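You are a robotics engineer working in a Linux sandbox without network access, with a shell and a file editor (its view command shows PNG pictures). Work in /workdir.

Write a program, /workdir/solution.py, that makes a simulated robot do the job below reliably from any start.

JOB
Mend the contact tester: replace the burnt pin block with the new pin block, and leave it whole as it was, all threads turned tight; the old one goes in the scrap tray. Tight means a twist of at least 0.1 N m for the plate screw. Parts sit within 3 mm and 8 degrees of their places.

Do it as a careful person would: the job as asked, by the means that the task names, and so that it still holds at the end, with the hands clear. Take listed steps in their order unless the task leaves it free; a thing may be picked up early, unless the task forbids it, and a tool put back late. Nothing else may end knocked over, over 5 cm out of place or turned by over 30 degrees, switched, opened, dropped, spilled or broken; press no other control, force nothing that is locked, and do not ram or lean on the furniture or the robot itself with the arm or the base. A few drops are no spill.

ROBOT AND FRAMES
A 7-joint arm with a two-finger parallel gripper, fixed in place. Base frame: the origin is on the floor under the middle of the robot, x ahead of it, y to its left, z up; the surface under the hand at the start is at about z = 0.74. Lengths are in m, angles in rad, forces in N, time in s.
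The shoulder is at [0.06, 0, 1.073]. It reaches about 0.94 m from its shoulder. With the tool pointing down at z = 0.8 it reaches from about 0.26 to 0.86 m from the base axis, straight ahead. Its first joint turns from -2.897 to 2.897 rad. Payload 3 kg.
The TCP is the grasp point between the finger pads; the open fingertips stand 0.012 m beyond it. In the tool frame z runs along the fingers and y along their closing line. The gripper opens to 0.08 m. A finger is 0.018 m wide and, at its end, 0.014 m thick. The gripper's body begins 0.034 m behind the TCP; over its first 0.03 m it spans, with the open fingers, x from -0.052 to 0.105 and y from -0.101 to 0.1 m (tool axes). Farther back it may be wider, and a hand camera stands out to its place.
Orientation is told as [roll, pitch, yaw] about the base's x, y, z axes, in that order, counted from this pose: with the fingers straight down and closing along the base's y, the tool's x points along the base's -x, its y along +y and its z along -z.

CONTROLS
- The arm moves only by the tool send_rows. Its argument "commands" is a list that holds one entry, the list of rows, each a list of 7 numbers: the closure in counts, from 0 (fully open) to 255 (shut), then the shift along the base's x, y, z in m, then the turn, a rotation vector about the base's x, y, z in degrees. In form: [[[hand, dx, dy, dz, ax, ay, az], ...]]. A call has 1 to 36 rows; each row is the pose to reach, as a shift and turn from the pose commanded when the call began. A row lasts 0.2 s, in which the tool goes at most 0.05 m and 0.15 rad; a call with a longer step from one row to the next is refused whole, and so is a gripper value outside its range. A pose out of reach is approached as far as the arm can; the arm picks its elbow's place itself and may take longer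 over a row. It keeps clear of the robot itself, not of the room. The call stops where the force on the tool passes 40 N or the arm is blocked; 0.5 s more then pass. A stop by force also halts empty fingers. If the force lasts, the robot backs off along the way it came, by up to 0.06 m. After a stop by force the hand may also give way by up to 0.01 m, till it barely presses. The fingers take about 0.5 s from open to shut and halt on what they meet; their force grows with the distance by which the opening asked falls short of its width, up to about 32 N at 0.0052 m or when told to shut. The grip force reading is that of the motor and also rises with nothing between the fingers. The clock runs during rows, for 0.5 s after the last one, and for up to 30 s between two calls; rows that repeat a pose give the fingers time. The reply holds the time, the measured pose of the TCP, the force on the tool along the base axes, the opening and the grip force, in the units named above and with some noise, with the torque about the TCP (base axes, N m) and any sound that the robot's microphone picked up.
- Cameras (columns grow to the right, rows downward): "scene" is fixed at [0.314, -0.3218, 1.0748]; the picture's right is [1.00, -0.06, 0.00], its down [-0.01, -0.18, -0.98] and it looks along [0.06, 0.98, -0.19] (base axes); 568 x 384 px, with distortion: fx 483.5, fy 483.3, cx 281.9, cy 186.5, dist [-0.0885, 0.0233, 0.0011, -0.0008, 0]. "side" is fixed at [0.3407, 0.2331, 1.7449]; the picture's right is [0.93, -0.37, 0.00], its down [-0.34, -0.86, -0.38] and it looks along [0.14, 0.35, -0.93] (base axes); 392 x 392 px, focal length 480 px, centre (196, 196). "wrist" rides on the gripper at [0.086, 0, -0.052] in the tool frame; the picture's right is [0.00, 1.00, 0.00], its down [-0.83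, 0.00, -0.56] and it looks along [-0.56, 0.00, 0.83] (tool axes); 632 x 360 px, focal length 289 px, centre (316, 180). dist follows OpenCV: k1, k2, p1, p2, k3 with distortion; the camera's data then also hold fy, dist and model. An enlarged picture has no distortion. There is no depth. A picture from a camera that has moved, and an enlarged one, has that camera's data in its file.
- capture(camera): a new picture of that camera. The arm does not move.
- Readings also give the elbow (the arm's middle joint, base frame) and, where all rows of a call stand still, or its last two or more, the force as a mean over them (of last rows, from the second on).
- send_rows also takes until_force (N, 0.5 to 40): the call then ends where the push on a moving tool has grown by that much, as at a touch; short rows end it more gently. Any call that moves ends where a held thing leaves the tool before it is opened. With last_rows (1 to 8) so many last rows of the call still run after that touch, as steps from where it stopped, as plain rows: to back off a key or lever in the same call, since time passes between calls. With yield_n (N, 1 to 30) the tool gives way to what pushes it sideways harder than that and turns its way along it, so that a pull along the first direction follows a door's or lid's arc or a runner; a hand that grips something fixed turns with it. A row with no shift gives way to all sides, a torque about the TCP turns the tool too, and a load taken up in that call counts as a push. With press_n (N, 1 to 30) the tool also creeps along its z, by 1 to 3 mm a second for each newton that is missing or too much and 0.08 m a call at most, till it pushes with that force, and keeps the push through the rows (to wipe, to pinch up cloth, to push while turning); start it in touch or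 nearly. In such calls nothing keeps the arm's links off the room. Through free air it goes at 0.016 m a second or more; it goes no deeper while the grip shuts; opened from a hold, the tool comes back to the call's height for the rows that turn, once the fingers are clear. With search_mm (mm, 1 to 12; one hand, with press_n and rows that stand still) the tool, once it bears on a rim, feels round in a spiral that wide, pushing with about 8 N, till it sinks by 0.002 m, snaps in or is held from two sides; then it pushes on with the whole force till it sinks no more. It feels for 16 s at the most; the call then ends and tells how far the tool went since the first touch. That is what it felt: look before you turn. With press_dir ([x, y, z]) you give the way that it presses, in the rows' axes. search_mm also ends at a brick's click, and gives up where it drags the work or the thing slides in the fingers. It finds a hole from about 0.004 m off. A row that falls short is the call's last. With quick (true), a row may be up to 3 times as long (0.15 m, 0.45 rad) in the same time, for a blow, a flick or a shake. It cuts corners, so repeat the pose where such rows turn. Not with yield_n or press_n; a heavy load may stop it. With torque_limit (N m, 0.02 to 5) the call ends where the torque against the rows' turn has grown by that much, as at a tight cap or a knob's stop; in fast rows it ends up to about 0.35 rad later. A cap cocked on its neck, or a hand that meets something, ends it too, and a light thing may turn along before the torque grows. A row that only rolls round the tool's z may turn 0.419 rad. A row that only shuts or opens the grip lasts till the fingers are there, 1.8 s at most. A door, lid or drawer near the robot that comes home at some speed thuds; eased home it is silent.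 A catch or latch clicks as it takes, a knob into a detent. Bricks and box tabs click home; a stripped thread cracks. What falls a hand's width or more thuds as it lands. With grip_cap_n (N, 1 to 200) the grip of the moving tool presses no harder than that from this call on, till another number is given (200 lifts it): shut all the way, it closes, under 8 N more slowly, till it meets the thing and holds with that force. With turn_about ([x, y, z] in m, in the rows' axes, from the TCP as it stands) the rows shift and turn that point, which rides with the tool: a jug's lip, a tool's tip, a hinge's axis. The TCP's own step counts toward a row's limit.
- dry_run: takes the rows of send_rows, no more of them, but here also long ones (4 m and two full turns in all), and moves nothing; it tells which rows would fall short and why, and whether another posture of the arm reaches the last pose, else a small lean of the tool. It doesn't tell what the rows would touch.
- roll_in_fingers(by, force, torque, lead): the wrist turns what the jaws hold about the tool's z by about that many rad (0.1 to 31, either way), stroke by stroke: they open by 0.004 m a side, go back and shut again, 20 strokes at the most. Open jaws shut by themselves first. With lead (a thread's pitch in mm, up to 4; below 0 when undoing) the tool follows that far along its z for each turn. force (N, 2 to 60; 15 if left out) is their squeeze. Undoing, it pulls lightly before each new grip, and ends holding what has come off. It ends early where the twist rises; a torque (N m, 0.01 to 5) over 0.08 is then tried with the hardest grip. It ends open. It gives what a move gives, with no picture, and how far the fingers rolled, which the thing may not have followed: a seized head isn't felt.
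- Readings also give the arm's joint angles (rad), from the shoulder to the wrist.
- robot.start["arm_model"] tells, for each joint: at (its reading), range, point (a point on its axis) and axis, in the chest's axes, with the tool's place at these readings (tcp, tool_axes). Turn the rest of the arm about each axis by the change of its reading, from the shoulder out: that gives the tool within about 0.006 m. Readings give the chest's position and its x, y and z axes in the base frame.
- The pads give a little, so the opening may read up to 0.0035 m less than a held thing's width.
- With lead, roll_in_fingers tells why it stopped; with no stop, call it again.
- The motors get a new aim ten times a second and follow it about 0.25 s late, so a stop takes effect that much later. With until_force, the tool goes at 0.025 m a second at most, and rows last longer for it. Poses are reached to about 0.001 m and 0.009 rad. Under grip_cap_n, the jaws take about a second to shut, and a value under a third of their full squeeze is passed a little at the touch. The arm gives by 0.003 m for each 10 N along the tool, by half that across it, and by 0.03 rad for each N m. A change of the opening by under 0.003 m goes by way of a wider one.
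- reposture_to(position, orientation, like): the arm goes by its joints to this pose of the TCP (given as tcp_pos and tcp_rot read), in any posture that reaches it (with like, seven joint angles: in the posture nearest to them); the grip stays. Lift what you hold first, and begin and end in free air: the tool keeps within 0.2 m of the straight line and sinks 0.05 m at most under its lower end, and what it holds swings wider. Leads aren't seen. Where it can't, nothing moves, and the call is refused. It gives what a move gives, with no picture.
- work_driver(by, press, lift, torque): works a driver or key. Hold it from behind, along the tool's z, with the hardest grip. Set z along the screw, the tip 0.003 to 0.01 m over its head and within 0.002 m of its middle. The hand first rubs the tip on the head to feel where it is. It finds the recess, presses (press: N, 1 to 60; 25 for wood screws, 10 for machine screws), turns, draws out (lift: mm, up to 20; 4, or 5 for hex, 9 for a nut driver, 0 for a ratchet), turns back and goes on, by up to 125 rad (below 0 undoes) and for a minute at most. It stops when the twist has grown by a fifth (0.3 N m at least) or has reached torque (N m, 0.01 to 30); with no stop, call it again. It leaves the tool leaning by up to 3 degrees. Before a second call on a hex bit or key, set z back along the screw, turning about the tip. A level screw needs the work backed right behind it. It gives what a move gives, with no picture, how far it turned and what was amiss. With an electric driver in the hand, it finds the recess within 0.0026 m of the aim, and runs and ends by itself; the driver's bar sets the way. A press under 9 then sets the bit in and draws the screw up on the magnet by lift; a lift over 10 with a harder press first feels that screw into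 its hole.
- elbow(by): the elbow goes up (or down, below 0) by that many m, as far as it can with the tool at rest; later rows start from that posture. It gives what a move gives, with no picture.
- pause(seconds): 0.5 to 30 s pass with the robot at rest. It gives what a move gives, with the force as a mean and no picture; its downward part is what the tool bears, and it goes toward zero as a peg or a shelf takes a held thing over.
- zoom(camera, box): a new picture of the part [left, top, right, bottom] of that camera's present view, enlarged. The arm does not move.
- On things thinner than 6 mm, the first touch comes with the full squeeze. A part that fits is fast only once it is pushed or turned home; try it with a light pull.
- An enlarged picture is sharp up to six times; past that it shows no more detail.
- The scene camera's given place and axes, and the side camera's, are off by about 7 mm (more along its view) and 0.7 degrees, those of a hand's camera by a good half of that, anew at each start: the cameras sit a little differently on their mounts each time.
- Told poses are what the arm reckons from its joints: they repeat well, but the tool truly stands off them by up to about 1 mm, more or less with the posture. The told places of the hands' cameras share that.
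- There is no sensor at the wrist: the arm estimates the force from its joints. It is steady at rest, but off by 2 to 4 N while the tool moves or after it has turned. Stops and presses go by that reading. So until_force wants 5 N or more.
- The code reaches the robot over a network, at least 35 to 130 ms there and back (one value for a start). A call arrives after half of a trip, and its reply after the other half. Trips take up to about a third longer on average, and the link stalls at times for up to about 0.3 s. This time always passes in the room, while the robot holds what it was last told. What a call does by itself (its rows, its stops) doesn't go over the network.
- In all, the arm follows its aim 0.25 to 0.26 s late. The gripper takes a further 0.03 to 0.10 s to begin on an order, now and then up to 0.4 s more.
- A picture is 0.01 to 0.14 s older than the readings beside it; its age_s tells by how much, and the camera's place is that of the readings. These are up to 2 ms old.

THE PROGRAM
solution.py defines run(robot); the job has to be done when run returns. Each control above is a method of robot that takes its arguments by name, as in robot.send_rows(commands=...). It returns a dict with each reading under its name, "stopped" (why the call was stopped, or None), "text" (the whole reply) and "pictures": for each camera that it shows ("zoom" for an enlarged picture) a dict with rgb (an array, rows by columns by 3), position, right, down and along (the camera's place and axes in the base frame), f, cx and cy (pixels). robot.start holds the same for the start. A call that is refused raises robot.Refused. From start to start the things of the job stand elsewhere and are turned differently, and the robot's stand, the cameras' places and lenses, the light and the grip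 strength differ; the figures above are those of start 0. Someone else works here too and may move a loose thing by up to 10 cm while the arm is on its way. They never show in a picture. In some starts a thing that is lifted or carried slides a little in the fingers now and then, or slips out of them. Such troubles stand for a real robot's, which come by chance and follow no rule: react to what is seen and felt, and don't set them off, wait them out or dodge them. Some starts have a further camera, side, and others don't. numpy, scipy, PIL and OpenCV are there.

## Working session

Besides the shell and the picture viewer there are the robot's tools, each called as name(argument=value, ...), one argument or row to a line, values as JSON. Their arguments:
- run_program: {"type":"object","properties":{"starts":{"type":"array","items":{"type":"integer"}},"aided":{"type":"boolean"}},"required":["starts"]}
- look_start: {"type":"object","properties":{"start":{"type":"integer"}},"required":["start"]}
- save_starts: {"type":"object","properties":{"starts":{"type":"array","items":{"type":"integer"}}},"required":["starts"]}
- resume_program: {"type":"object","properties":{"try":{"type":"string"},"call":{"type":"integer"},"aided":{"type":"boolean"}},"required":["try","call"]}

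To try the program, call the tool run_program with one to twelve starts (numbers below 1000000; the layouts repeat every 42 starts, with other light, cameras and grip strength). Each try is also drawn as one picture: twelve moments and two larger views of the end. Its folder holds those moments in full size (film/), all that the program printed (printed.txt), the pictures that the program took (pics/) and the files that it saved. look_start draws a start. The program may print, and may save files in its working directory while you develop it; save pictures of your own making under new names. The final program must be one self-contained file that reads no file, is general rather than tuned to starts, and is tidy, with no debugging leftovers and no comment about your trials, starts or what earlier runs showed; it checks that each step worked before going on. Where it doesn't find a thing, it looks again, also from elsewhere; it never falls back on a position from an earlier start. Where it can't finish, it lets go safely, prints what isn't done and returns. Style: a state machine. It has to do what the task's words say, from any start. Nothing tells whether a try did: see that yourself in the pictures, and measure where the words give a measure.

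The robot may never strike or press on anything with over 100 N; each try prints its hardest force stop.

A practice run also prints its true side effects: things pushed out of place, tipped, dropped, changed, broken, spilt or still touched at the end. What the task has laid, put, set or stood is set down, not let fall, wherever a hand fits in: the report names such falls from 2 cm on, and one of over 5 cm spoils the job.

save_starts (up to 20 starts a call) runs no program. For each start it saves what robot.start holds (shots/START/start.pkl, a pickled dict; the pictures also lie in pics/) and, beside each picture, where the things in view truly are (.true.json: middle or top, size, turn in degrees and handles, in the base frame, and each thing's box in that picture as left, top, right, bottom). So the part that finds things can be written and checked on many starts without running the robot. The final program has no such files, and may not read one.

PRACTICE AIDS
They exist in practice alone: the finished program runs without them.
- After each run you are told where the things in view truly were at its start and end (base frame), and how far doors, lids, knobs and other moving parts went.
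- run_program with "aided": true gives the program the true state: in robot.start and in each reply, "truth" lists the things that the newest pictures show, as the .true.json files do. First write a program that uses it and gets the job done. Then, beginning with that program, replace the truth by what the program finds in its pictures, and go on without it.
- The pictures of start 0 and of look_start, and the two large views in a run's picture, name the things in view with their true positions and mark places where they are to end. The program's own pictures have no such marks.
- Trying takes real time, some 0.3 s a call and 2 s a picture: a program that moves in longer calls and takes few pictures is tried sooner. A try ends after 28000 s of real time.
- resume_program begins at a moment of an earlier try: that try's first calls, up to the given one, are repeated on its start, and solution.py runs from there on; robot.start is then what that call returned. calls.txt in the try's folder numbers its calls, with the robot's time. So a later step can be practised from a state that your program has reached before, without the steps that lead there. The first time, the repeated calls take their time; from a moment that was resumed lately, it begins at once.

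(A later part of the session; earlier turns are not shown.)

View /workdir/pics/all_side0.png

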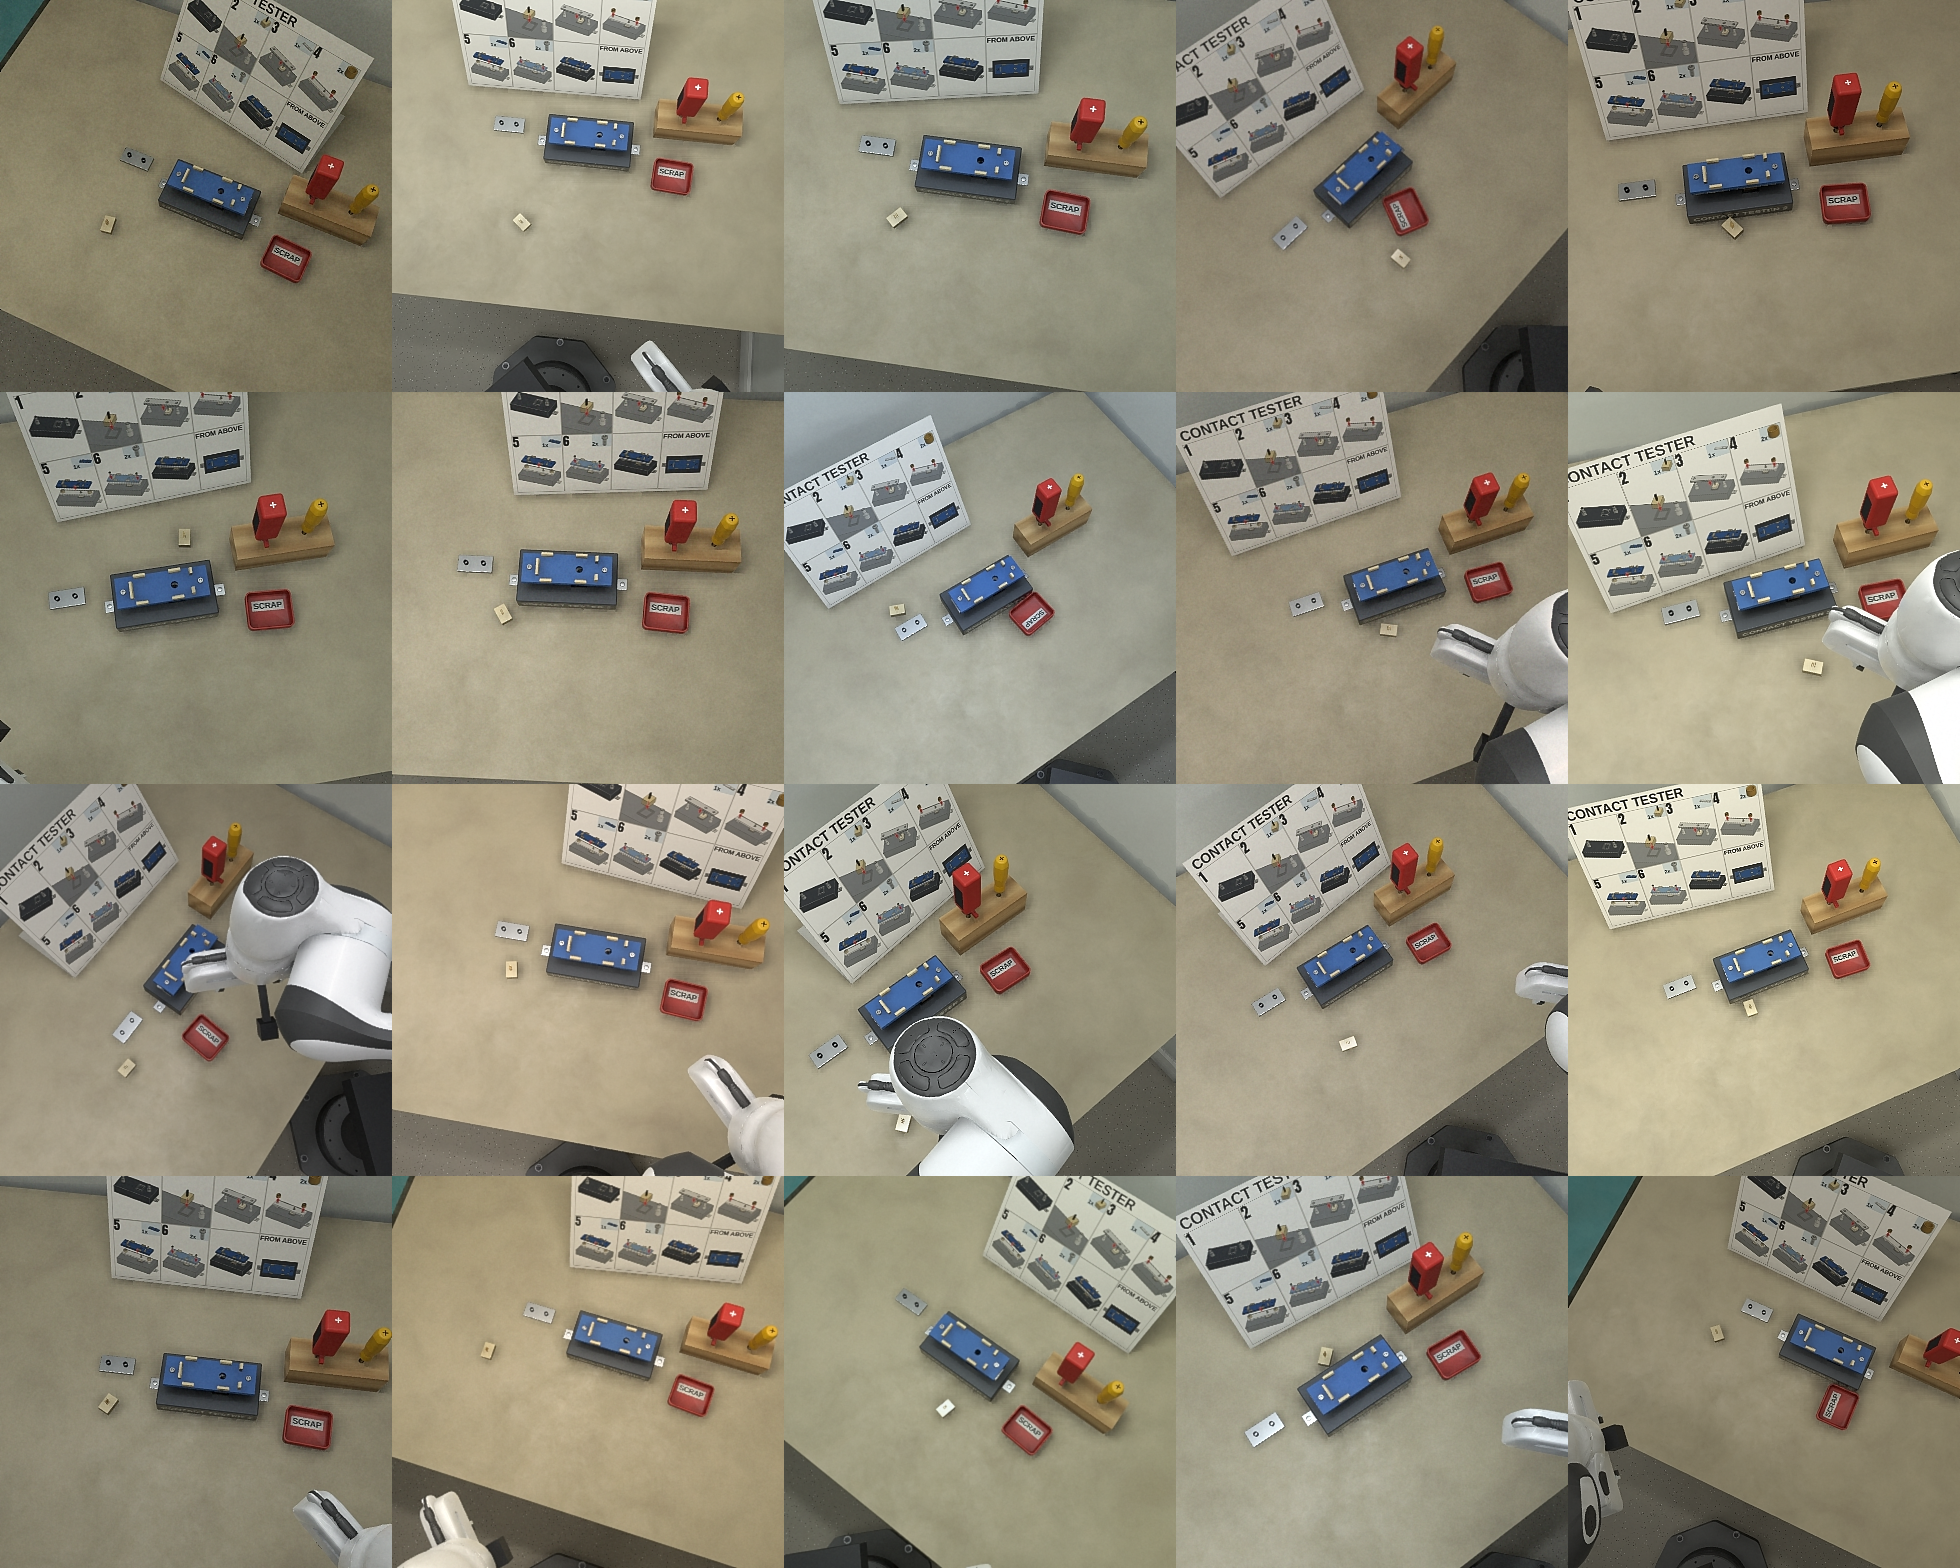

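View /workdir/pics/all_side1.png

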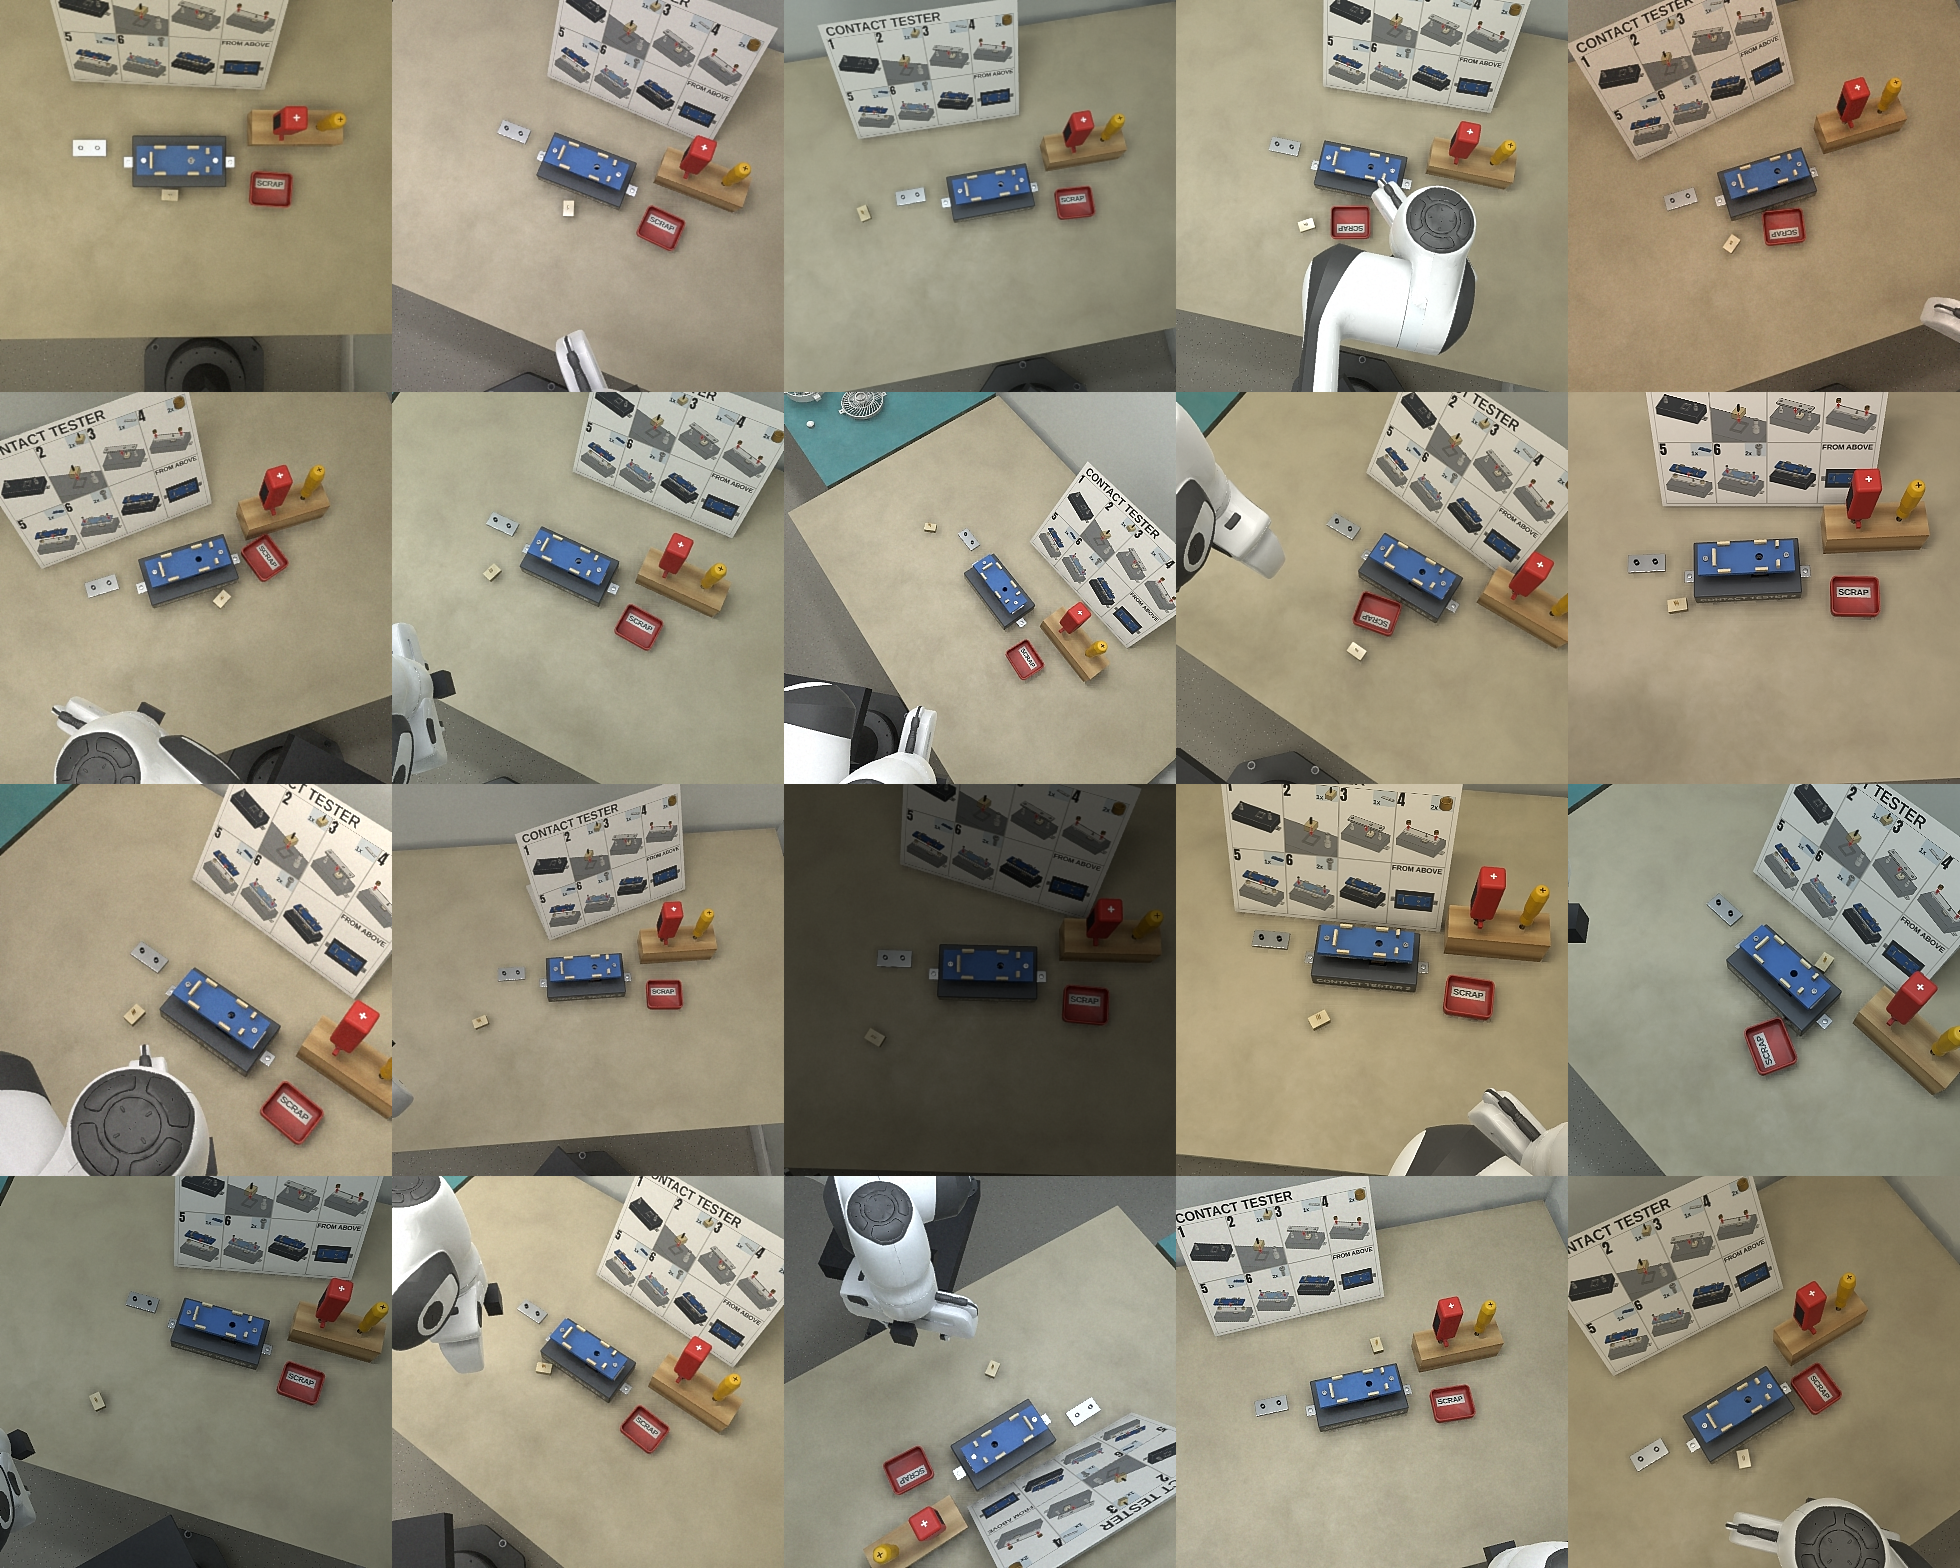

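```bash
cd /workdir; python3 - <<'E'
import pickle,json,glob,numpy as np
for s in range(40):
    d=pickle.load(open(f'shots/{s}/start.pkl','rb'))
    T={}
    for f in glob.glob(f'shots/{s}/pics/*.true.json'):
        for t in json.load(open(f))['things']:
            T[t['name']]=t
    c=np.array(T['nest plate']['centre']);a=np.radians(T['nest plate']['yaw'])
    R=np.array([[np.cos(a),np.sin(a)],[-np.sin(a),np.cos(a)]])
    sh=np.array(d['chest position'])+np.array(d['arm_model']['point'][0])
    f=lambda p:np.round(R@(np.array(p)-c)[:2],3)
    tr=T['scrap tray']
    w=d['pictures']['wrist']
    print(s,np.round(sh,3),'sh',f(sh),'new',f(T['new pin block']['centre']),round(T['new pin block']['yaw']-np.degrees(a)),'tray',f(tr.get('top',tr.get('centre'))),w['rgb'].shape[:2],w['f'],'dist' in w, np.round(d['pictures']['scene']['position'],2))
E
cat > solution.py <<'E'
import numpy as np, cv2, pickle
from scipy.spatial.transform import Rotation as Rot
R0=np.diag([-1.,1,-1])
def Rz(a): return Rot.from_euler('z',a).as_matrix()
def run(robot):
    r=robot.start
    st={'p':np.array(r['tcp_pos']),'R':Rot.from_euler('xyz',r['tcp_rot']).as_matrix()@R0}
    def go(p,R,g=0):
        d=np.array(p)-st['p']; w=Rot.from_matrix(R@st['R'].T).as_rotvec()
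        n=int(max(np.linalg.norm(d)/.04,np.linalg.norm(w)/.13))+1
        rows=[[g,*(d*(i+1)/n),*np.degrees(w*(i+1)/n)] for i in range(n)]
        rows=[[float(x) for x in q] for q in rows+rows[-1:]]
        r=robot.send_rows(commands=[rows]); st['p']=np.array(p);st['R']=R
        print(np.round(p,4),r['text'],list(r.keys()),list(r['pictures']))
        return r
    c=np.array([0.514,0.436,0]);F=Rz(np.radians(-45))
    W=lambda u,v,z:c+F@np.array([u,v,z])
    def look(cam,tgt,name,zoom=None):
        cam=W(*cam);tgt=W(*tgt);d=tgt-cam
        yaw=np.arctan2(d[1],d[0]);el=np.arctan2(np.hypot(d[0],d[1]),-d[2])
        R=Rz(yaw)@Rot.from_euler('y',-(el-0.6)).as_matrix()@R0
        go(cam-R@np.array([.086,0,-.052]),R)
        r=robot.capture(camera='wrist');cv2.imwrite(name+'.png',r['pictures']['wrist']['rgb'][...,::-1])
        print(r.get('truth'))
        if zoom:
            r=robot.zoom(camera='wrist',box=zoom);z=r['pictures']['zoom'];cv2.imwrite(name+'_z.png',z['rgb'][...,::-1])
            print(z['rgb'].shape,{k:v for k,v in z.items() if k!='rgb'},r['text'])
    look((-.07,-.2,1.06),(-.07,.15,.87),'leaf',[140,60,490,300])
    look((0,-.17,.96),(0,0,.8),'tester',[190,100,440,260])
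    look((0.2,-.17,1.0),(.2,.07,.86),'drv',[230,60,440,290])
    look((-0.2,-.1,.92),(-.195,.03,.75),'stand',[250,140,380,220])
E
```

```text
0 [ 0.06  -0.     1.073] sh [ 0.088 -0.73 ] new [-0.181 -0.14 ] 189 tray [ 0.2  -0.06] (360, 632) 289.1 False [ 0.31 -0.32  1.07]
1 [0.06  0.    1.073] sh [-0.013 -0.73 ] new [-0.134 -0.202] -129 tray [ 0.2  -0.06] (360, 632) 289.1 False [-0.33  0.65  1.07]
2 [0.06  0.    1.073] sh [ 0.088 -0.779] new [-0.127 -0.115] -43 tray [ 0.2  -0.06] (360, 632) 289.1 False [-0.38  0.51  1.18]
3 [ 0.06  -0.     1.073] sh [ 0.087 -0.68 ] new [-0.071 -0.179] 4 tray [ 0.01  -0.116] (360, 632) 289.1 False [-0.31  0.92  1.27]
4 [0.06  0.    1.073] sh [ 0.037 -0.78 ] new [-0.02  -0.078] 38 tray [ 0.2  -0.06] (360, 632) 289.1 False [-0.29  0.65  1.07]
5 [ 0.06  -0.     1.073] sh [-0.012 -0.68 ] new [0.059 0.12 ] 170 tray [ 0.2  -0.06] (360, 632) 289.1 False [-0.2   0.74  1.07]
6 [0.06  0.    1.073] sh [ 0.088 -0.779] new [-0.127 -0.076] 212 tray [ 0.2  -0.06] (360, 632) 289.1 False [-0.21  0.92  1.17]
7 [0.06  0.    1.073] sh [-0.013 -0.629] new [-0.203  0.084] -112 tray [ 0.066 -0.098] (360, 632) 289.1 False [-0.32  0.59  1.26]
8 [0.06  0.    1.073] sh [ 0.088 -0.73 ] new [-0.045 -0.087] -117 tray [ 0.2  -0.06] (360, 632) 289.1 False [-0.27  0.81  1.24]
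9 [0.06  0.    1.073] sh [ 0.137 -0.73 ] new [ 0.022 -0.149] 62 tray [ 0.2  -0.06] (360, 632) 289.1 False [-0.4   0.6   1.21]
10 [0.06  0.    1.073] sh [ 0.087 -0.679] new [-0.27 -0.03] 87 tray [-0.11  -0.134] (360, 632) 289.1 False [-0.4   0.8   1.15]
11 [ 0.06  -0.     1.073] sh [ 0.138 -0.68 ] new [-0.177 -0.057] 192 tray [ 0.2  -0.06] (360, 632) 289.1 False [-0.34  0.68  1.12]
12 [0.06  0.    1.073] sh [-0.013 -0.73 ] new [-0.156 -0.183] -51 tray [ 0.2  -0.06] (360, 632) 289.1 False [-0.2   0.67  1.27]
13 [ 0.06  -0.     1.073] sh [ 0.038 -0.68 ] new [-0.093 -0.157] -103 tray [ 0.2  -0.06] (360, 632) 289.1 False [-0.21  0.72  1.15]
14 [ 0.06  -0.     1.073] sh [ 0.087 -0.68 ] new [-0.06  -0.083] 178 tray [ 0.199 -0.059] (360, 632) 289.1 False [-0.26  0.89  1.26]
15 [ 0.06  -0.     1.073] sh [ 0.088 -0.73 ] new [-0.197 -0.057] -27 tray [ 0.2  -0.06] (360, 632) 289.1 False [-0.22  0.88  1.14]
16 [0.06  0.    1.073] sh [ 0.137 -0.779] new [-0.279 -0.095] 180 tray [ 0.199 -0.059] (360, 632) 289.1 False [-0.39  0.71  1.24]
17 [0.06  0.    1.073] sh [ 0.138 -0.679] new [ 0.029 -0.127] -13 tray [ 0.2  -0.06] (360, 632) 289.1 False [-0.68  0.74  1.14]
18 [0.06  0.    1.073] sh [ 0.088 -0.73 ] new [-0.016  0.086] -46 tray [ 0.2  -0.06] (360, 632) 289.1 False [-0.18  0.71  1.17]
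19 [0.06  0.    1.073] sh [ 0.037 -0.78 ] new [-0.257 -0.064] 224 tray [ 0.074 -0.107] (360, 632) 289.1 False [-0.21  0.95  1.13]
20 [0.06  0.    1.073] sh [ 0.137 -0.73 ] new [-0.021 -0.072] -93 tray [ 0.2  -0.06] (360, 632) 289.1 False [-0.34  0.8   1.1 ]
21 [0.06  0.    1.073] sh [ 0.138 -0.78 ] new [-0.006 -0.094] 200 tray [ 0.2  -0.06] (360, 632) 289.1 False [-0.24  0.82  1.15]
22 [0.06  0.    1.073] sh [ 0.087 -0.679] new [-0.313  0.007] 13 tray [ 0.199 -0.059] (360, 632) 289.1 False [-0.39  0.49  1.26]
23 [0.06  0.    1.073] sh [ 0.138 -0.68 ] new [-0.097 -0.146] -60 tray [ 0.001 -0.12 ] (360, 632) 289.1 False [-0.37  0.66  1.15]
24 [ 0.06  -0.     1.073] sh [ 0.038 -0.73 ] new [-0.114 -0.105] 128 tray [ 0.006 -0.104] (360, 632) 289.1 False [-0.3   0.69  1.15]
25 [0.06  0.    1.073] sh [ 0.188 -0.629] new [ 0.052 -0.082] 120 tray [ 0.174 -0.021] (360, 632) 289.1 False [-0.83  0.66  1.13]
26 [ 0.06  -0.     1.073] sh [ 0.138 -0.78 ] new [-0.156 -0.088] 162 tray [ 0.2  -0.06] (360, 632) 289.1 False [-0.25  0.85  1.21]
27 [ 0.06  -0.     1.073] sh [ 0.087 -0.68 ] new [-0.298 -0.046] 136 tray [ 0.199 -0.059] (360, 632) 289.1 False [-0.45  0.63  1.17]
28 [0.06  0.    1.073] sh [-0.005 -0.662] new [-0.01  -0.197] 268 tray [-0.017 -0.107] (360, 632) 289.1 False [-0.06 -0.42  1.14]
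29 [0.06  0.    1.073] sh [ 0.038 -0.679] new [-0.134 -0.06 ] -83 tray [ 0.2  -0.06] (360, 632) 289.1 False [-0.39  0.59  1.07]
30 [0.06  0.    1.073] sh [-0.013 -0.73 ] new [-0.138 -0.084] 175 tray [ 0.2  -0.06] (360, 632) 289.1 False [-0.19  0.7   1.13]
31 [0.06  0.    1.073] sh [-0.013 -0.629] new [-0.273 -0.098] 109 tray [ 0.2  -0.06] (360, 632) 289.1 False [-0.37  0.28  1.18]
32 [0.06  0.    1.073] sh [ 0.038 -0.78 ] new [-0.223 -0.136] 61 tray [ 0.2  -0.06] (360, 632) 289.1 False [ 0.32 -0.24  1.21]
33 [0.06  0.    1.073] sh [ 0.037 -0.679] new [-0.076 -0.131] 124 tray [ 0.2  -0.06] (360, 632) 289.1 False [-0.27  0.75  1.2 ]
34 [0.06  0.    1.073] sh [ 0.138 -0.68 ] new [0.031 0.085] 189 tray [ 0.075 -0.109] (360, 632) 289.1 False [-0.66  0.79  1.33]
35 [ 0.06  -0.     1.073] sh [ 0.088 -0.63 ] new [-0.214 -0.223] 222 tray [ 0.2  -0.06] (360, 632) 289.1 False [-0.42  0.69  1.2 ]
36 [0.06  0.    1.073] sh [ 0.037 -0.679] new [-0.073 -0.076] -63 tray [ 0.2  -0.06] (360, 632) 289.1 False [-0.51  0.89  1.11]
37 [0.06  0.    1.073] sh [-0.013 -0.629] new [-0.076 -0.162] -55 tray [ 0.2  -0.06] (360, 632) 289.1 False [-0.25  0.76  1.13]
38 [0.06  0.    1.073] sh [ 0.145 -0.762] new [0.07  0.122] 183 tray [ 0.2  -0.06] (360, 632) 289.1 False [0.44 0.94 1.12]
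39 [0.06  0.    1.073] sh [ 0.037 -0.78 ] new [-0.04  -0.081] 158 tray [ 0.164 -0.038] (360, 632) 289.1 False [-0.55  0.55  1.18]
```

run_program(
  starts=[37],
  aided=true,
)

```text
start 37: the program ran to its end; ended at 10 s after 12 calls; force stops 0; side effects: none; picture: runs/003_start37/film.png
truly, at the start (base frame, m): new pin block middle [0.346, 0.375, 0.758], turned -100.0 degrees; keeper plate middle [0.514, 0.436, 0.8], turned -45.0 degrees; brass spacer middle [0.463, 0.487, 0.811], turned -45.0 degrees; nest plate middle [0.514, 0.436, 0.831], turned -45.0 degrees; plate screw middle [0.463, 0.487, 0.822], turned -45.0 degrees; plate screw middle [0.565, 0.385, 0.822], turned -45.0 degrees; burnt pin block middle [0.531, 0.42, 0.798], turned -45.0 degrees; scrap tray top [0.613, 0.252, 0.744], turned -49.0 degrees; electric cross screwdriver middle [0.706, 0.342, 0.899], turned -45.0 degrees; scrap tray middle [0.613, 0.252, 0.752], turned -49.0 degrees; way bar (green end pushed in: it drives in; red: o middle [0.703, 0.339, 0.848], slid to 0.005 (shut -0.005, open 0.005); electric cross screwdriver shaft middle [0.707, 0.342, 0.795], turned to 0.0 degrees (shut 0.0, open 360.0); cross screwdriver middle [0.768, 0.282, 0.841], turned -45.0 degrees; leaflet middle [0.586, 0.611, 0.873], turned -48.0 degrees
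truly, at the end (base frame, m): new pin block middle [0.346, 0.375, 0.758], turned -100.0 degrees; keeper plate middle [0.514, 0.436, 0.8], turned -45.0 degrees; brass spacer middle [0.463, 0.487, 0.811], turned -45.0 degrees; nest plate middle [0.514, 0.436, 0.831], turned -45.0 degrees; plate screw middle [0.463, 0.487, 0.822], turned -45.0 degrees; burnt pin block middle [0.531, 0.42, 0.798], turned -45.0 degrees; scrap tray top [0.613, 0.252, 0.744], turned -49.0 degrees; screw stand middle [0.397, 0.595, 0.749], turned -45.0 degrees; leaflet middle [0.586, 0.611, 0.873], turned -48.0 degrees; way bar (green end pushed in: it drives in; red: o middle [0.703, 0.339, 0.848], slid to 0.005 (shut -0.005, open 0.005); electric cross screwdriver middle [0.706, 0.342, 0.899], turned -45.0 degrees; scrap tray middle [0.613, 0.252, 0.752], turned -49.0 degrees
truly, parts that move: way bar (green end pushed in: it drives in; red: o slides from -5 (shut) to 5 (open) mm: 5 at the start, 5 to 5 on the way, 5 at the end; electric cross screwdriver shaft turns from 0 (shut) to 360 (open) degrees: 0 at the start, 0 to 0 on the way, 0 at the end
ew pin block', 'centre': [0.346, 0.375, 0.758], 'size': [0.024, 0.036, 0.036], 'yaw': -100.0, 'tilt': 0, 'foot_top_z': [0.74, 0.776]}, {'name': 'keeper plate', 'centre': [0.514, 0.436, 0.8], 'size': [0.172, 0.04, 0.008], 'yaw': -45.0, 'tilt': 0, 'foot_top_z': [0.796, 0.804]}, {'name': 'brass spacer', 'centre': [0.463, 0.487, 0.811], 'size': [0.02, 0.02, 0.014], 'yaw': -45.0, 'tilt': 0, 'foot_top_z': [0.804, 0.818]}, {'name': 'brass spacer', 'centre': [0.565, 0.385, 0.811], 'size': [0.02, 0.02, 0.014], 'yaw': -45.0, 'tilt': 0, 'foot_top_z': [0.804, 0.818]}, {'name': 'nest plate', 'centre': [0.514, 0.436, 0.831], 'size': [0.172, 0.058, 0.025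], 'yaw': -45.0, 'tilt': 0, 'foot_top_z': [0.818, 0.843]}, {'name': 'plate screw', 'centre': [0.463, 0.487, 0.822], 'size': [0.011, 0.011, 0.02], 'yaw': -45.0, 'tilt': 0, 'foot_top_z': [0.812, 0.832]}, {'name': 'plate screw', 'centre': [0.565, 0.385, 0.822], 'size': [0.011, 0.011, 0.02], 'yaw': -45.0, 'tilt': 0, 'foot_top_z': [0.812, 0.832]}, {'name': 'burnt pin block', 'centre': [0.531, 0.42, 0.798], 'size': [0.024, 0.036, 0.036], 'yaw': -45.0, 'tilt': 0, 'foot_top_z': [0.78, 0.816]}, {'name': 'scrap tray', 'top': [0.613, 0.252, 0.744], 'size': [0.084, 0.069], 'yaw': -49.0}, {'name': 'screw stand', 'centre': [0.397, 0.595, 0.749], 'size': [0.072, 0.036, 0.018], 'yaw': -45.0, 'tilt': 0, 'foot_top_z': [0.74, 0.758]}, {'name': 'leaflet', 'centre': [0.586, 0.611, 0.873], 'size': [0.42, 0.193, 0.265], 'yaw': -48.0, 'tilt': 0, 'foot_top_z': [0.74, 1.005]}, {'name': 'way bar (green end pushed in: it drives in; red: o', 'centre': [0.703, 0.339, 0.848], 'moves': 'slides', 'axis': [-0.71, -0.71, -0.01], 'now': 0.005, 'shut_open': [-0.005, 0.005]}, {'name': 'electric cross screwdriver', 'centre': [0.706, 0.342, 0.899], 'size': [0.042, 0.042, 0.134], 'yaw': -45.0, 'tilt': 0, 'foot_top_z': [0.832, 0.966]}, {'name': 'electric cross screwdriver shaft', 'centre': [0.707, 0.342, 0.795], 'moves': 'turns', 'axis': [-0.01, -0.01, 1.0], 'pivot': [0.707, 0.343, 0.746], 'now': 0.0, 'shut_open': [0.0, 360.0]}, {'name': 'scrap tray', 'centre': [0.613, 0.252, 0.752], 'size': [0.09, 0.075, 0.025], 'yaw': -49.0, 'tilt': 0, 'foot_top_z': [0.74, 0.765]}]
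(360, 632, 3) {'position': array([0.3006, 0.5067, 0.9201]), 'right': array([-6.791e-01,  7.340e-01,  7.000e-04]), 'down': array([0.5855, 0.5411, 0.6035]), 'along': array([ 0.4426,  0.4103, -0.7974]), 'f': 1301.1, 'cx': 320.5, 'cy': 180.0, 'age_s': 0.115} 4.50 times; it has an f, cx and cy of its own
```

```bash
cd /workdir/runs/003_start37; ls . pics film; cat calls.txt | cut -c1-200; head -c 1500 printed.txt; cat > /workdir/mont.py <<'E'
import sys,cv2,numpy as np
# mont.py out ncols scale files...
out,n,sc=sys.argv[1],int(sys.argv[2]),float(sys.argv[3])
ims=[cv2.imread(f) for f in sys.argv[4:]]
ims=[cv2.resize(i,None,fx=sc,fy=sc,interpolation=cv2.INTER_AREA if sc<1 else cv2.INTER_CUBIC) for i in ims]
h=max(i.shape[0] for i in ims);w=max(i.shape[1] for i in ims)
G=np.zeros((h*((len(ims)+n-1)//n),w*n,3),np.uint8)
for k,(i,f) in enumerate(zip(ims,sys.argv[4:])):
    cv2.putText(i,f.split('/')[-1][:-4],(3,12),0,.4,(0,255,255),1)
    G[k//n*h:k//n*h+i.shape[0],k%n*w:k%n*w+i.shape[1]]=i
cv2.imwrite('/workdir/pics/'+out+'.png',G)
E
python3 /workdir/mont.py m 2 1.5 leaf_z.png tester_z.png drv_z.png stand_z.png tester.png drv.png
```

```text
.:
calls.txt
drv.png
drv_z.png
film
film.png
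leaf.png
leaf_z.png
pics
printed.txt
solution.py
stand.png
stand_z.png
tester.png
tester_z.png

film:
00_0s.png
01_0s.png
02_0s.png
03_6s.png
04_6s.png
05_6s.png
06_6s.png
07_6s.png
08_6s.png
09_10s.png
10_10s.png
11_10s.png

pics:
000_scene.json
000_scene.png
000_side.json
000_side.png
000_wrist.json
000_wrist.png
002_wrist.json
002_wrist.png
003_zoom.json
003_zoom.png
005_wrist.json
005_wrist.png
006_zoom.json
006_zoom.png
009_wrist.json
009_wrist.png
010_zoom.json
010_zoom.png
012_wrist.json
012_wrist.png
013_zoom.json
013_zoom.png
1 2.4 s send_rows
2 2.5 s capture
3 2.5 s zoom
4 4.1 s send_rows
5 4.3 s capture
6 4.4 s zoom
7 6.4 s send_rows
8 6.5 s capture
9 6.5 s zoom
10 9.5 s send_rows
11 9.6 s capture
12 9.7 s zoom
[0.394  0.415  1.0529] time_s: 2.4
tcp_pos: [0.3941, 0.4155, 1.0523]
tcp_rot: [-0.002, -0.471, 0.785]
ft_force: [-0.1, 2.7, 1.8]
wrist_torque: [-0.26, 0.02, -0.04]
opening: 0.08
grip_force: 0.0
joint angles: [0.784, -0.183, 0.11, 2.501, -0.094, 0.356, 0.192]
elbow: [0.0699, 0.023, 1.3989]
joints allow a turn about the tool's z of: [2.618, -4.538]
chest position: [-0.0, 0.0002, 1.073]
chest axes: [[1.0, 0.0, 0.0], [0.0, 1.0, 0.0], [0.0, 0.0, 1.0]] ['stopped', 'text', 'time_s', 'tcp_pos', 'tcp_rot', 'ft_force', 'wrist_torque', 'opening', 'grip_force', 'joint angles', 'elbow', "joints allow a turn about the tool's z of", 'chest position', 'chest axes', 'truth', 'pictures'] []
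[{'name': 'new pin block', 'centre': [0.346, 0.375, 0.758], 'size': [0.024, 0.036, 0.036], 'yaw': -100.0, 'tilt': 0, 'foot_top_z': [0.74, 0.776]}, {'name': 'keeper plate', 'centre': [0.514, 0.436, 0.8], 'size': [0.172, 0.04, 0.008], 'yaw': -45.0, 'tilt': 0, 'foot_top_z': [0.796, 0.804]}, {'name': 'brass spacer', 'centre': [0.463, 0.487, 0.811], 'size': [0.02, 0.02, 0.014], 'yaw': -45.0, 'tilt': 0, 'foot_top_z': [0.804, 0.818]}, {'name': 'nest plate', 'centre': [0.514, 0.436, 0.831], 'size': [0.172, 0.058, 0.025], 'yaw': -45.0, 'tilt': 0, 'foot_top_z': [0.818, 0.843]}, {'name': 'plate screw', 'centre': [0.463, 0.487, 0.822], 'size': [0.011, 0.011, 0.02], 'yaw': -45.0, 'tilt': 0, 'foot_top_z': [0.812, 0.832]}, {'name': 'plate screw', 'centre': [0.565, 0.385, 0.822], 'size': [0.011, 0.011, 0.02], 'yaw': -45.0,
```

View /workdir/pics/m.png

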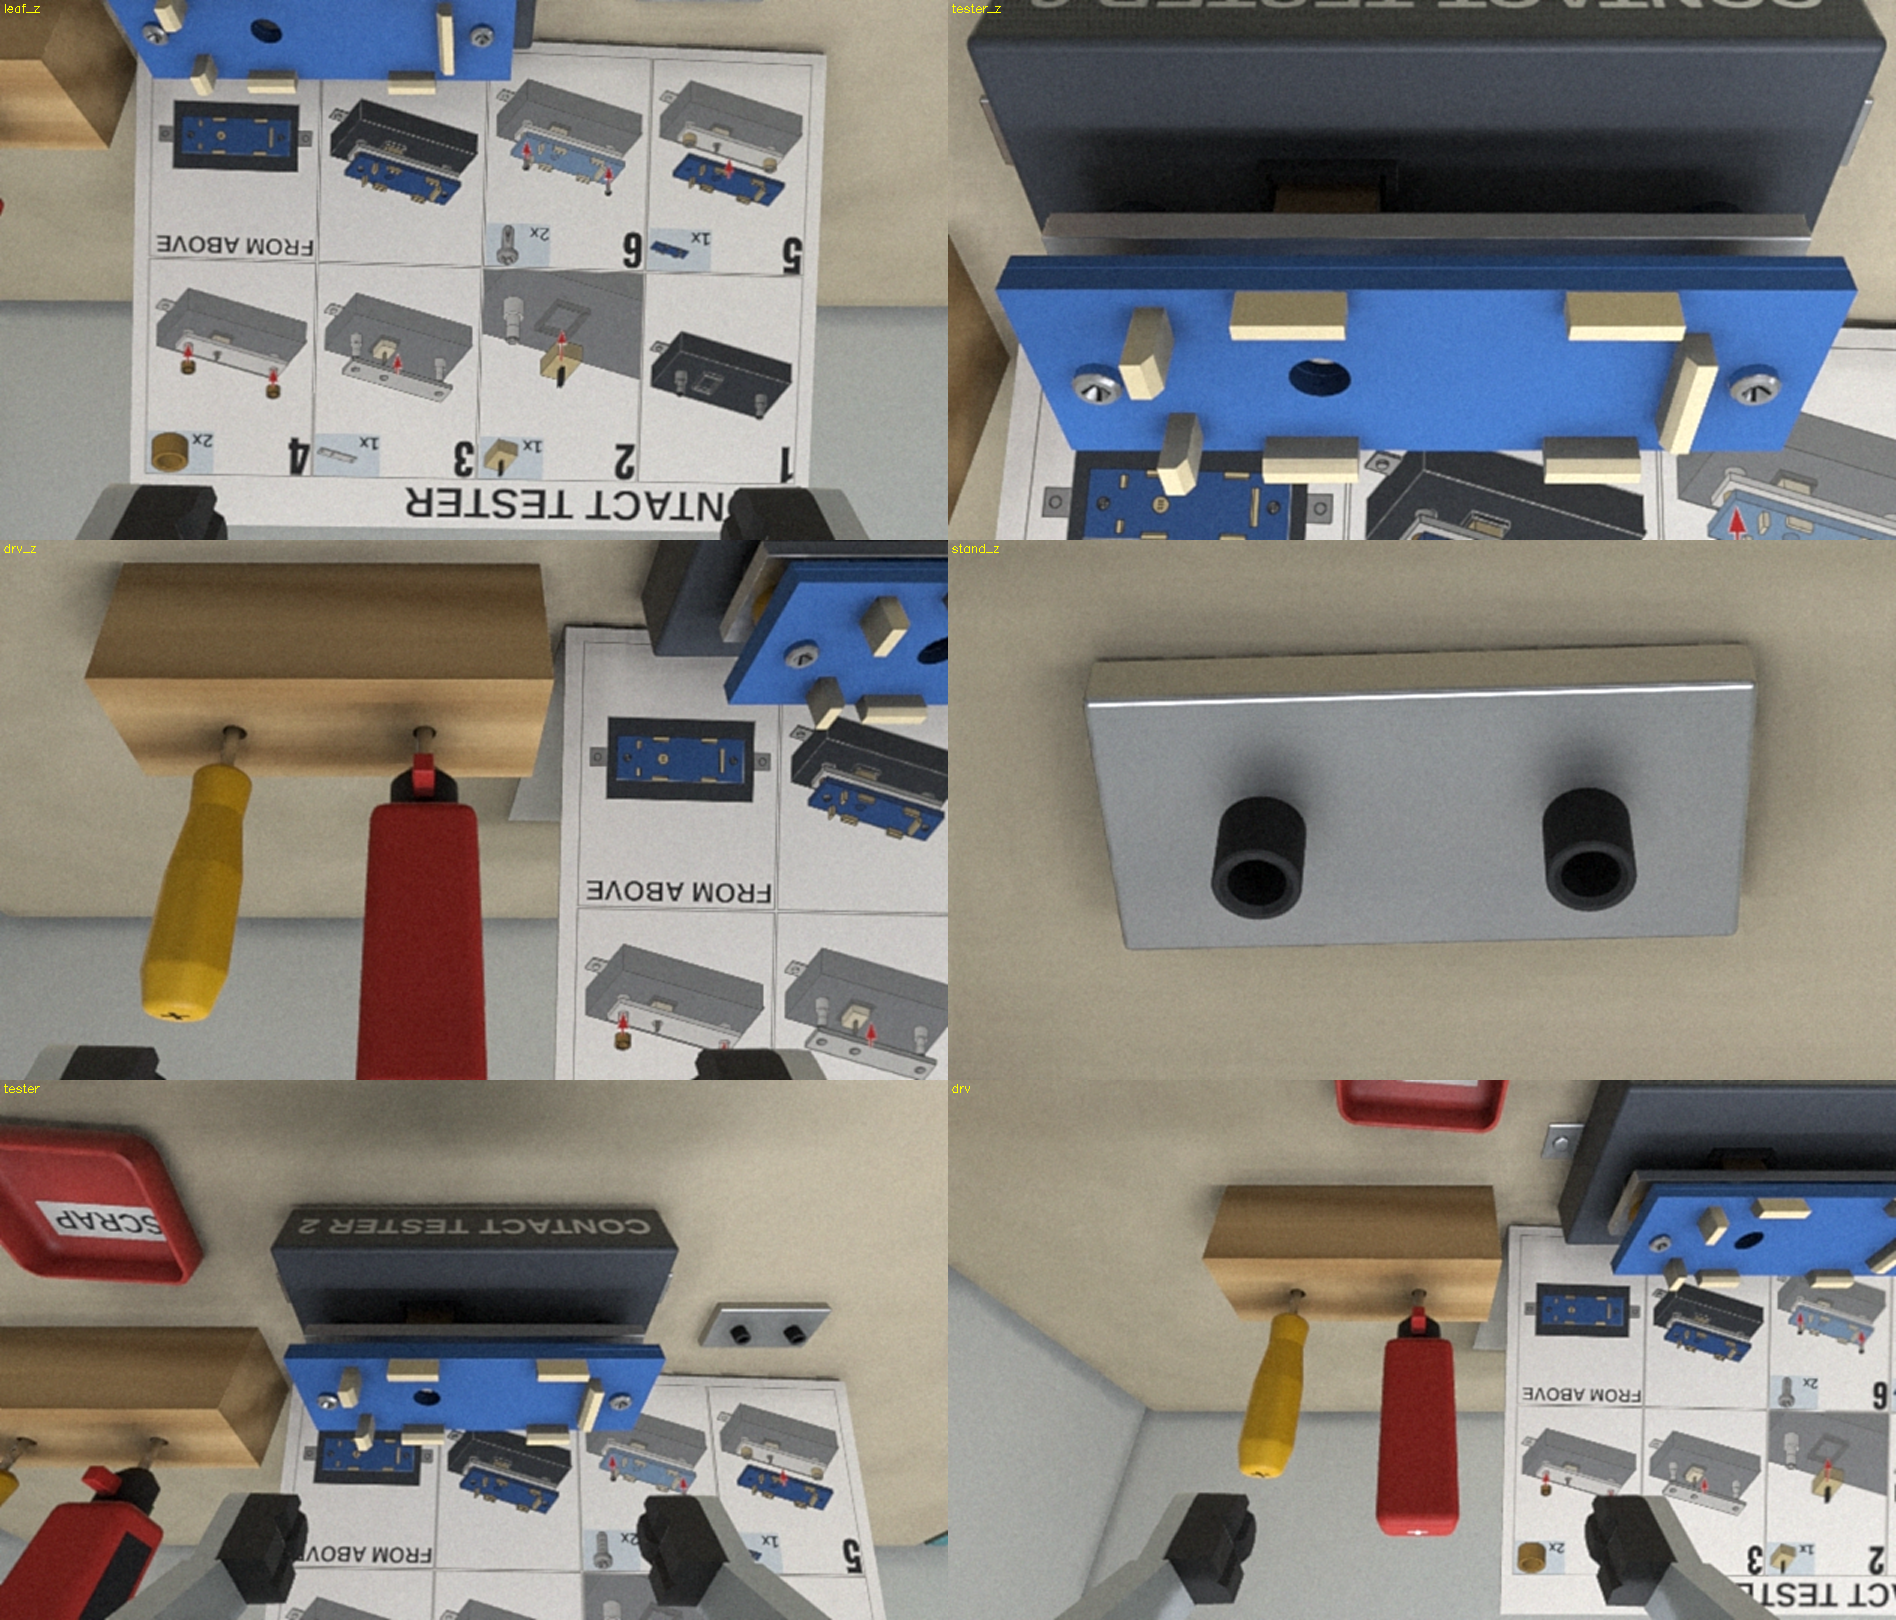

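```bash
cd /workdir; mkdir -p dev; cat > dev/xlib.py <<'E'
import numpy as np, cv2, pickle
from scipy.spatial.transform import Rotation as Rot
np.set_printoptions(precision=4,suppress=True,linewidth=200)
R0=np.diag([-1.,1,-1])
def Rz(a): return Rot.from_euler('z',a,degrees=True).as_matrix()
def Ry(a): return Rot.from_euler('y',a,degrees=True).as_matrix()
class X:
    def __init__(s,robot,c,yaw,g=0):
        s.rb=robot; s.c=np.array([*c,0.]); s.F=Rz(yaw); s.g=g; s.sync(robot.start)
    def sync(s,r):
        s.p=s.F.T@(np.array(r['tcp_pos'])-s.c); s.R=s.F.T@Rot.from_euler('xyz',r['tcp_rot']).as_matrix()@R0
    def show(s,r,tag=''):
        p=s.F.T@(np.array(r['tcp_pos'])-s.c)
        e=Rot.from_matrix(s.F.T@Rot.from_euler('xyz',r['tcp_rot']).as_matrix()).as_euler('xyz',degrees=True)
        ex={k:v for k,v in r.items() if k not in ['stopped','text','time_s','tcp_pos','tcp_rot','ft_force','wrist_torque','opening','grip_force','joint angles','elbow',"joints allow a turn about the tool's z of",'chest position','chest axes','truth','pictures']}
        tx=[l for l in r['text'].split('\n') if l.split(':')[0] not in r]
        print(tag,r['time_s'],p,np.round(e,1),'F',np.round(s.F.T@r['ft_force'],1),'T',r['wrist_torque'][2],'o',r['opening'],r['grip_force'],r['stopped'] or '',ex or '',tx or '')
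    def go(s,p=None,R=None,g=None,v=.04,hold=1,tag='',**kw):
        p=s.p if p is None else np.array(p,float); R=s.R if R is None else R
        if g is not None: s.g=g
        d=s.F@(p-s.p); w=s.F@Rot.from_matrix(R@s.R.T).as_rotvec()
        n=int(max(np.linalg.norm(d)/v,np.linalg.norm(w)/.13))+1
        n=min(n,36-hold)
        rows=[[s.g,*(d*(i+1)/n),*np.degrees(w*(i+1)/n)] for i in range(n)]
        rows=[[float(x) for x in q] for q in rows+rows[-1:]*hold]
        r=s.rb.send_rows(commands=[rows],**kw); s.p=p;s.R=R
        if r['stopped'] or 'press_n' in kw: s.sync(r)
        s.show(r,tag); return r
    def by(s,d,**kw): return s.go(s.p+np.array(d),**kw)
    def ori(s,yaw,tilt=0): return Rz(yaw)@Ry(-tilt)@R0
    def aim(s,cam,tgt):
        cam=np.array(cam);d=np.array(tgt)-cam
        R=s.ori(np.degrees(np.arctan2(d[1],d[0])),np.degrees(np.arctan2(np.hypot(d[0],d[1]),-d[2]))-34.3)
        return s.go(cam-R@np.array([.086,0,-.052]),R)
    def save(s,name,z,r):
        z=dict(z);z['truth']=r.get('truth');z['c']=s.c;z['F']=s.F
        pickle.dump(z,open(name+'.pkl','wb'));cv2.imwrite(name+'.png',z['rgb'][...,::-1])
    def shot(s,name,tgt=None,k=1,cam='wrist'):
        if tgt is None:
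            r=s.rb.capture(camera=cam);return s.save(name,r['pictures'][cam],r)
        if cam=='wrist':
            q=s.R.T@(np.array(tgt)-s.p)-[.086,0,-.052]
            q=np.array([[0,1,0],[-.826,0,-.564],[-.564,0,.826]])@q
            x,y=316+289.1*q[0]/q[2],180+289.1*q[1]/q[2];W,H=632,360
        else:
            c=s.rb.capture(camera=cam)['pictures'][cam];q=s.c+s.F@np.array(tgt)-c['position']
            x,y=c['cx']+c['f']*(q@c['right'])/(q@c['along']),c['cy']+c['f']*(q@c['down'])/(q@c['along']);H,W=c['rgb'].shape[:2]
        w,h=W/k/2,H/k/2
        x=np.clip(x,w,W-w);y=np.clip(y,h,H-h)
        r=s.rb.zoom(camera=cam,box=[int(round(t)) for t in(x-w,y-h,x+w,y+h)]);s.save(name,r['pictures']['zoom'],r)
E
cat dev/xlib.py - > solution.py <<'E'
def run(robot):
    x=X(robot,(0.514,0.436),-45)
    x.go((0,-.02,1.02),x.ori(90))
    for i,(yaw,z) in enumerate([(90,.93),(180,.99),(135,.95),(45,.93),(0,.93),(-45,.99)]):
        x.go((0,-.01,max(z,x.p[2])));x.go(R=x.ori(yaw));x.go((0,-.01,z)); x.shot(f'cal{i}',(0,0,.828),1.7)
    x.go((0,-.1,1.0),x.ori(45)); x.shot('hand0',x.p+[0,0,.08],3,'scene')
    x.go((0,-.1,1.0),x.ori(90)); x.shot('hand1',x.p+[0,0,.08],3,'scene');x.shot('over0')
    x.go(g=255,hold=3);x.shot('closed',x.p,3);x.go(g=0,hold=3);x.shot('open',x.p,1.5)
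    x.go((.2,-.03,1.0),x.ori(90)); x.shot('d0',(.2,.07,.88),1.5)
    x.go((.2,.07,1.03),x.ori(90)); x.shot('d1',(.2,.07,.9),1.5)
    x.go((.2,-.1,1.03),x.ori(90));
    x.aim((.2,-.13,.9),(.2,.07,.86)); x.shot('d2',(.2,.07,.84),3); x.shot('d2w')
    x.aim((.34,-.1,.92),(.2,.07,.86)); x.shot('d3',(.2,.07,.84),3); x.shot('d3w')
    x.aim((.2,-.15,.95),(.2,.07,.86))
    x.aim((.04,-.06,.95),(.2,.07,.86)); x.shot('d4',(.2,.07,.84),3); x.shot('d4w')
    x.aim((.0,.02,.96),(.2,.05,.86)); x.shot('d5',(.2,.07,.84),3); x.shot('d5w')
    x.aim((0,-.2,.96),(0,0,.8))
    x.aim((0,-.22,.84),(0,0,.8)); x.shot('t0',(0,0,.8),2); x.shot('t1',(0.05,0,.8),5)
    x.go((-.076,-.162,.9),x.ori(90));x.go((-.076,-.162,.83));x.shot('b0',(-.076,-.162,.755),3)
    x.go(R=x.ori(0));x.shot('b1',(-.076,-.162,.755),3)
    x.go((-.076,-.162,.9));x.go((-.195,0,.88));x.shot('s0',(-.195,.03,.75),3)
    x.go(R=x.ori(90));x.shot('s1',(-.195,.03,.75),3)
E
```

```text
(no output)
```

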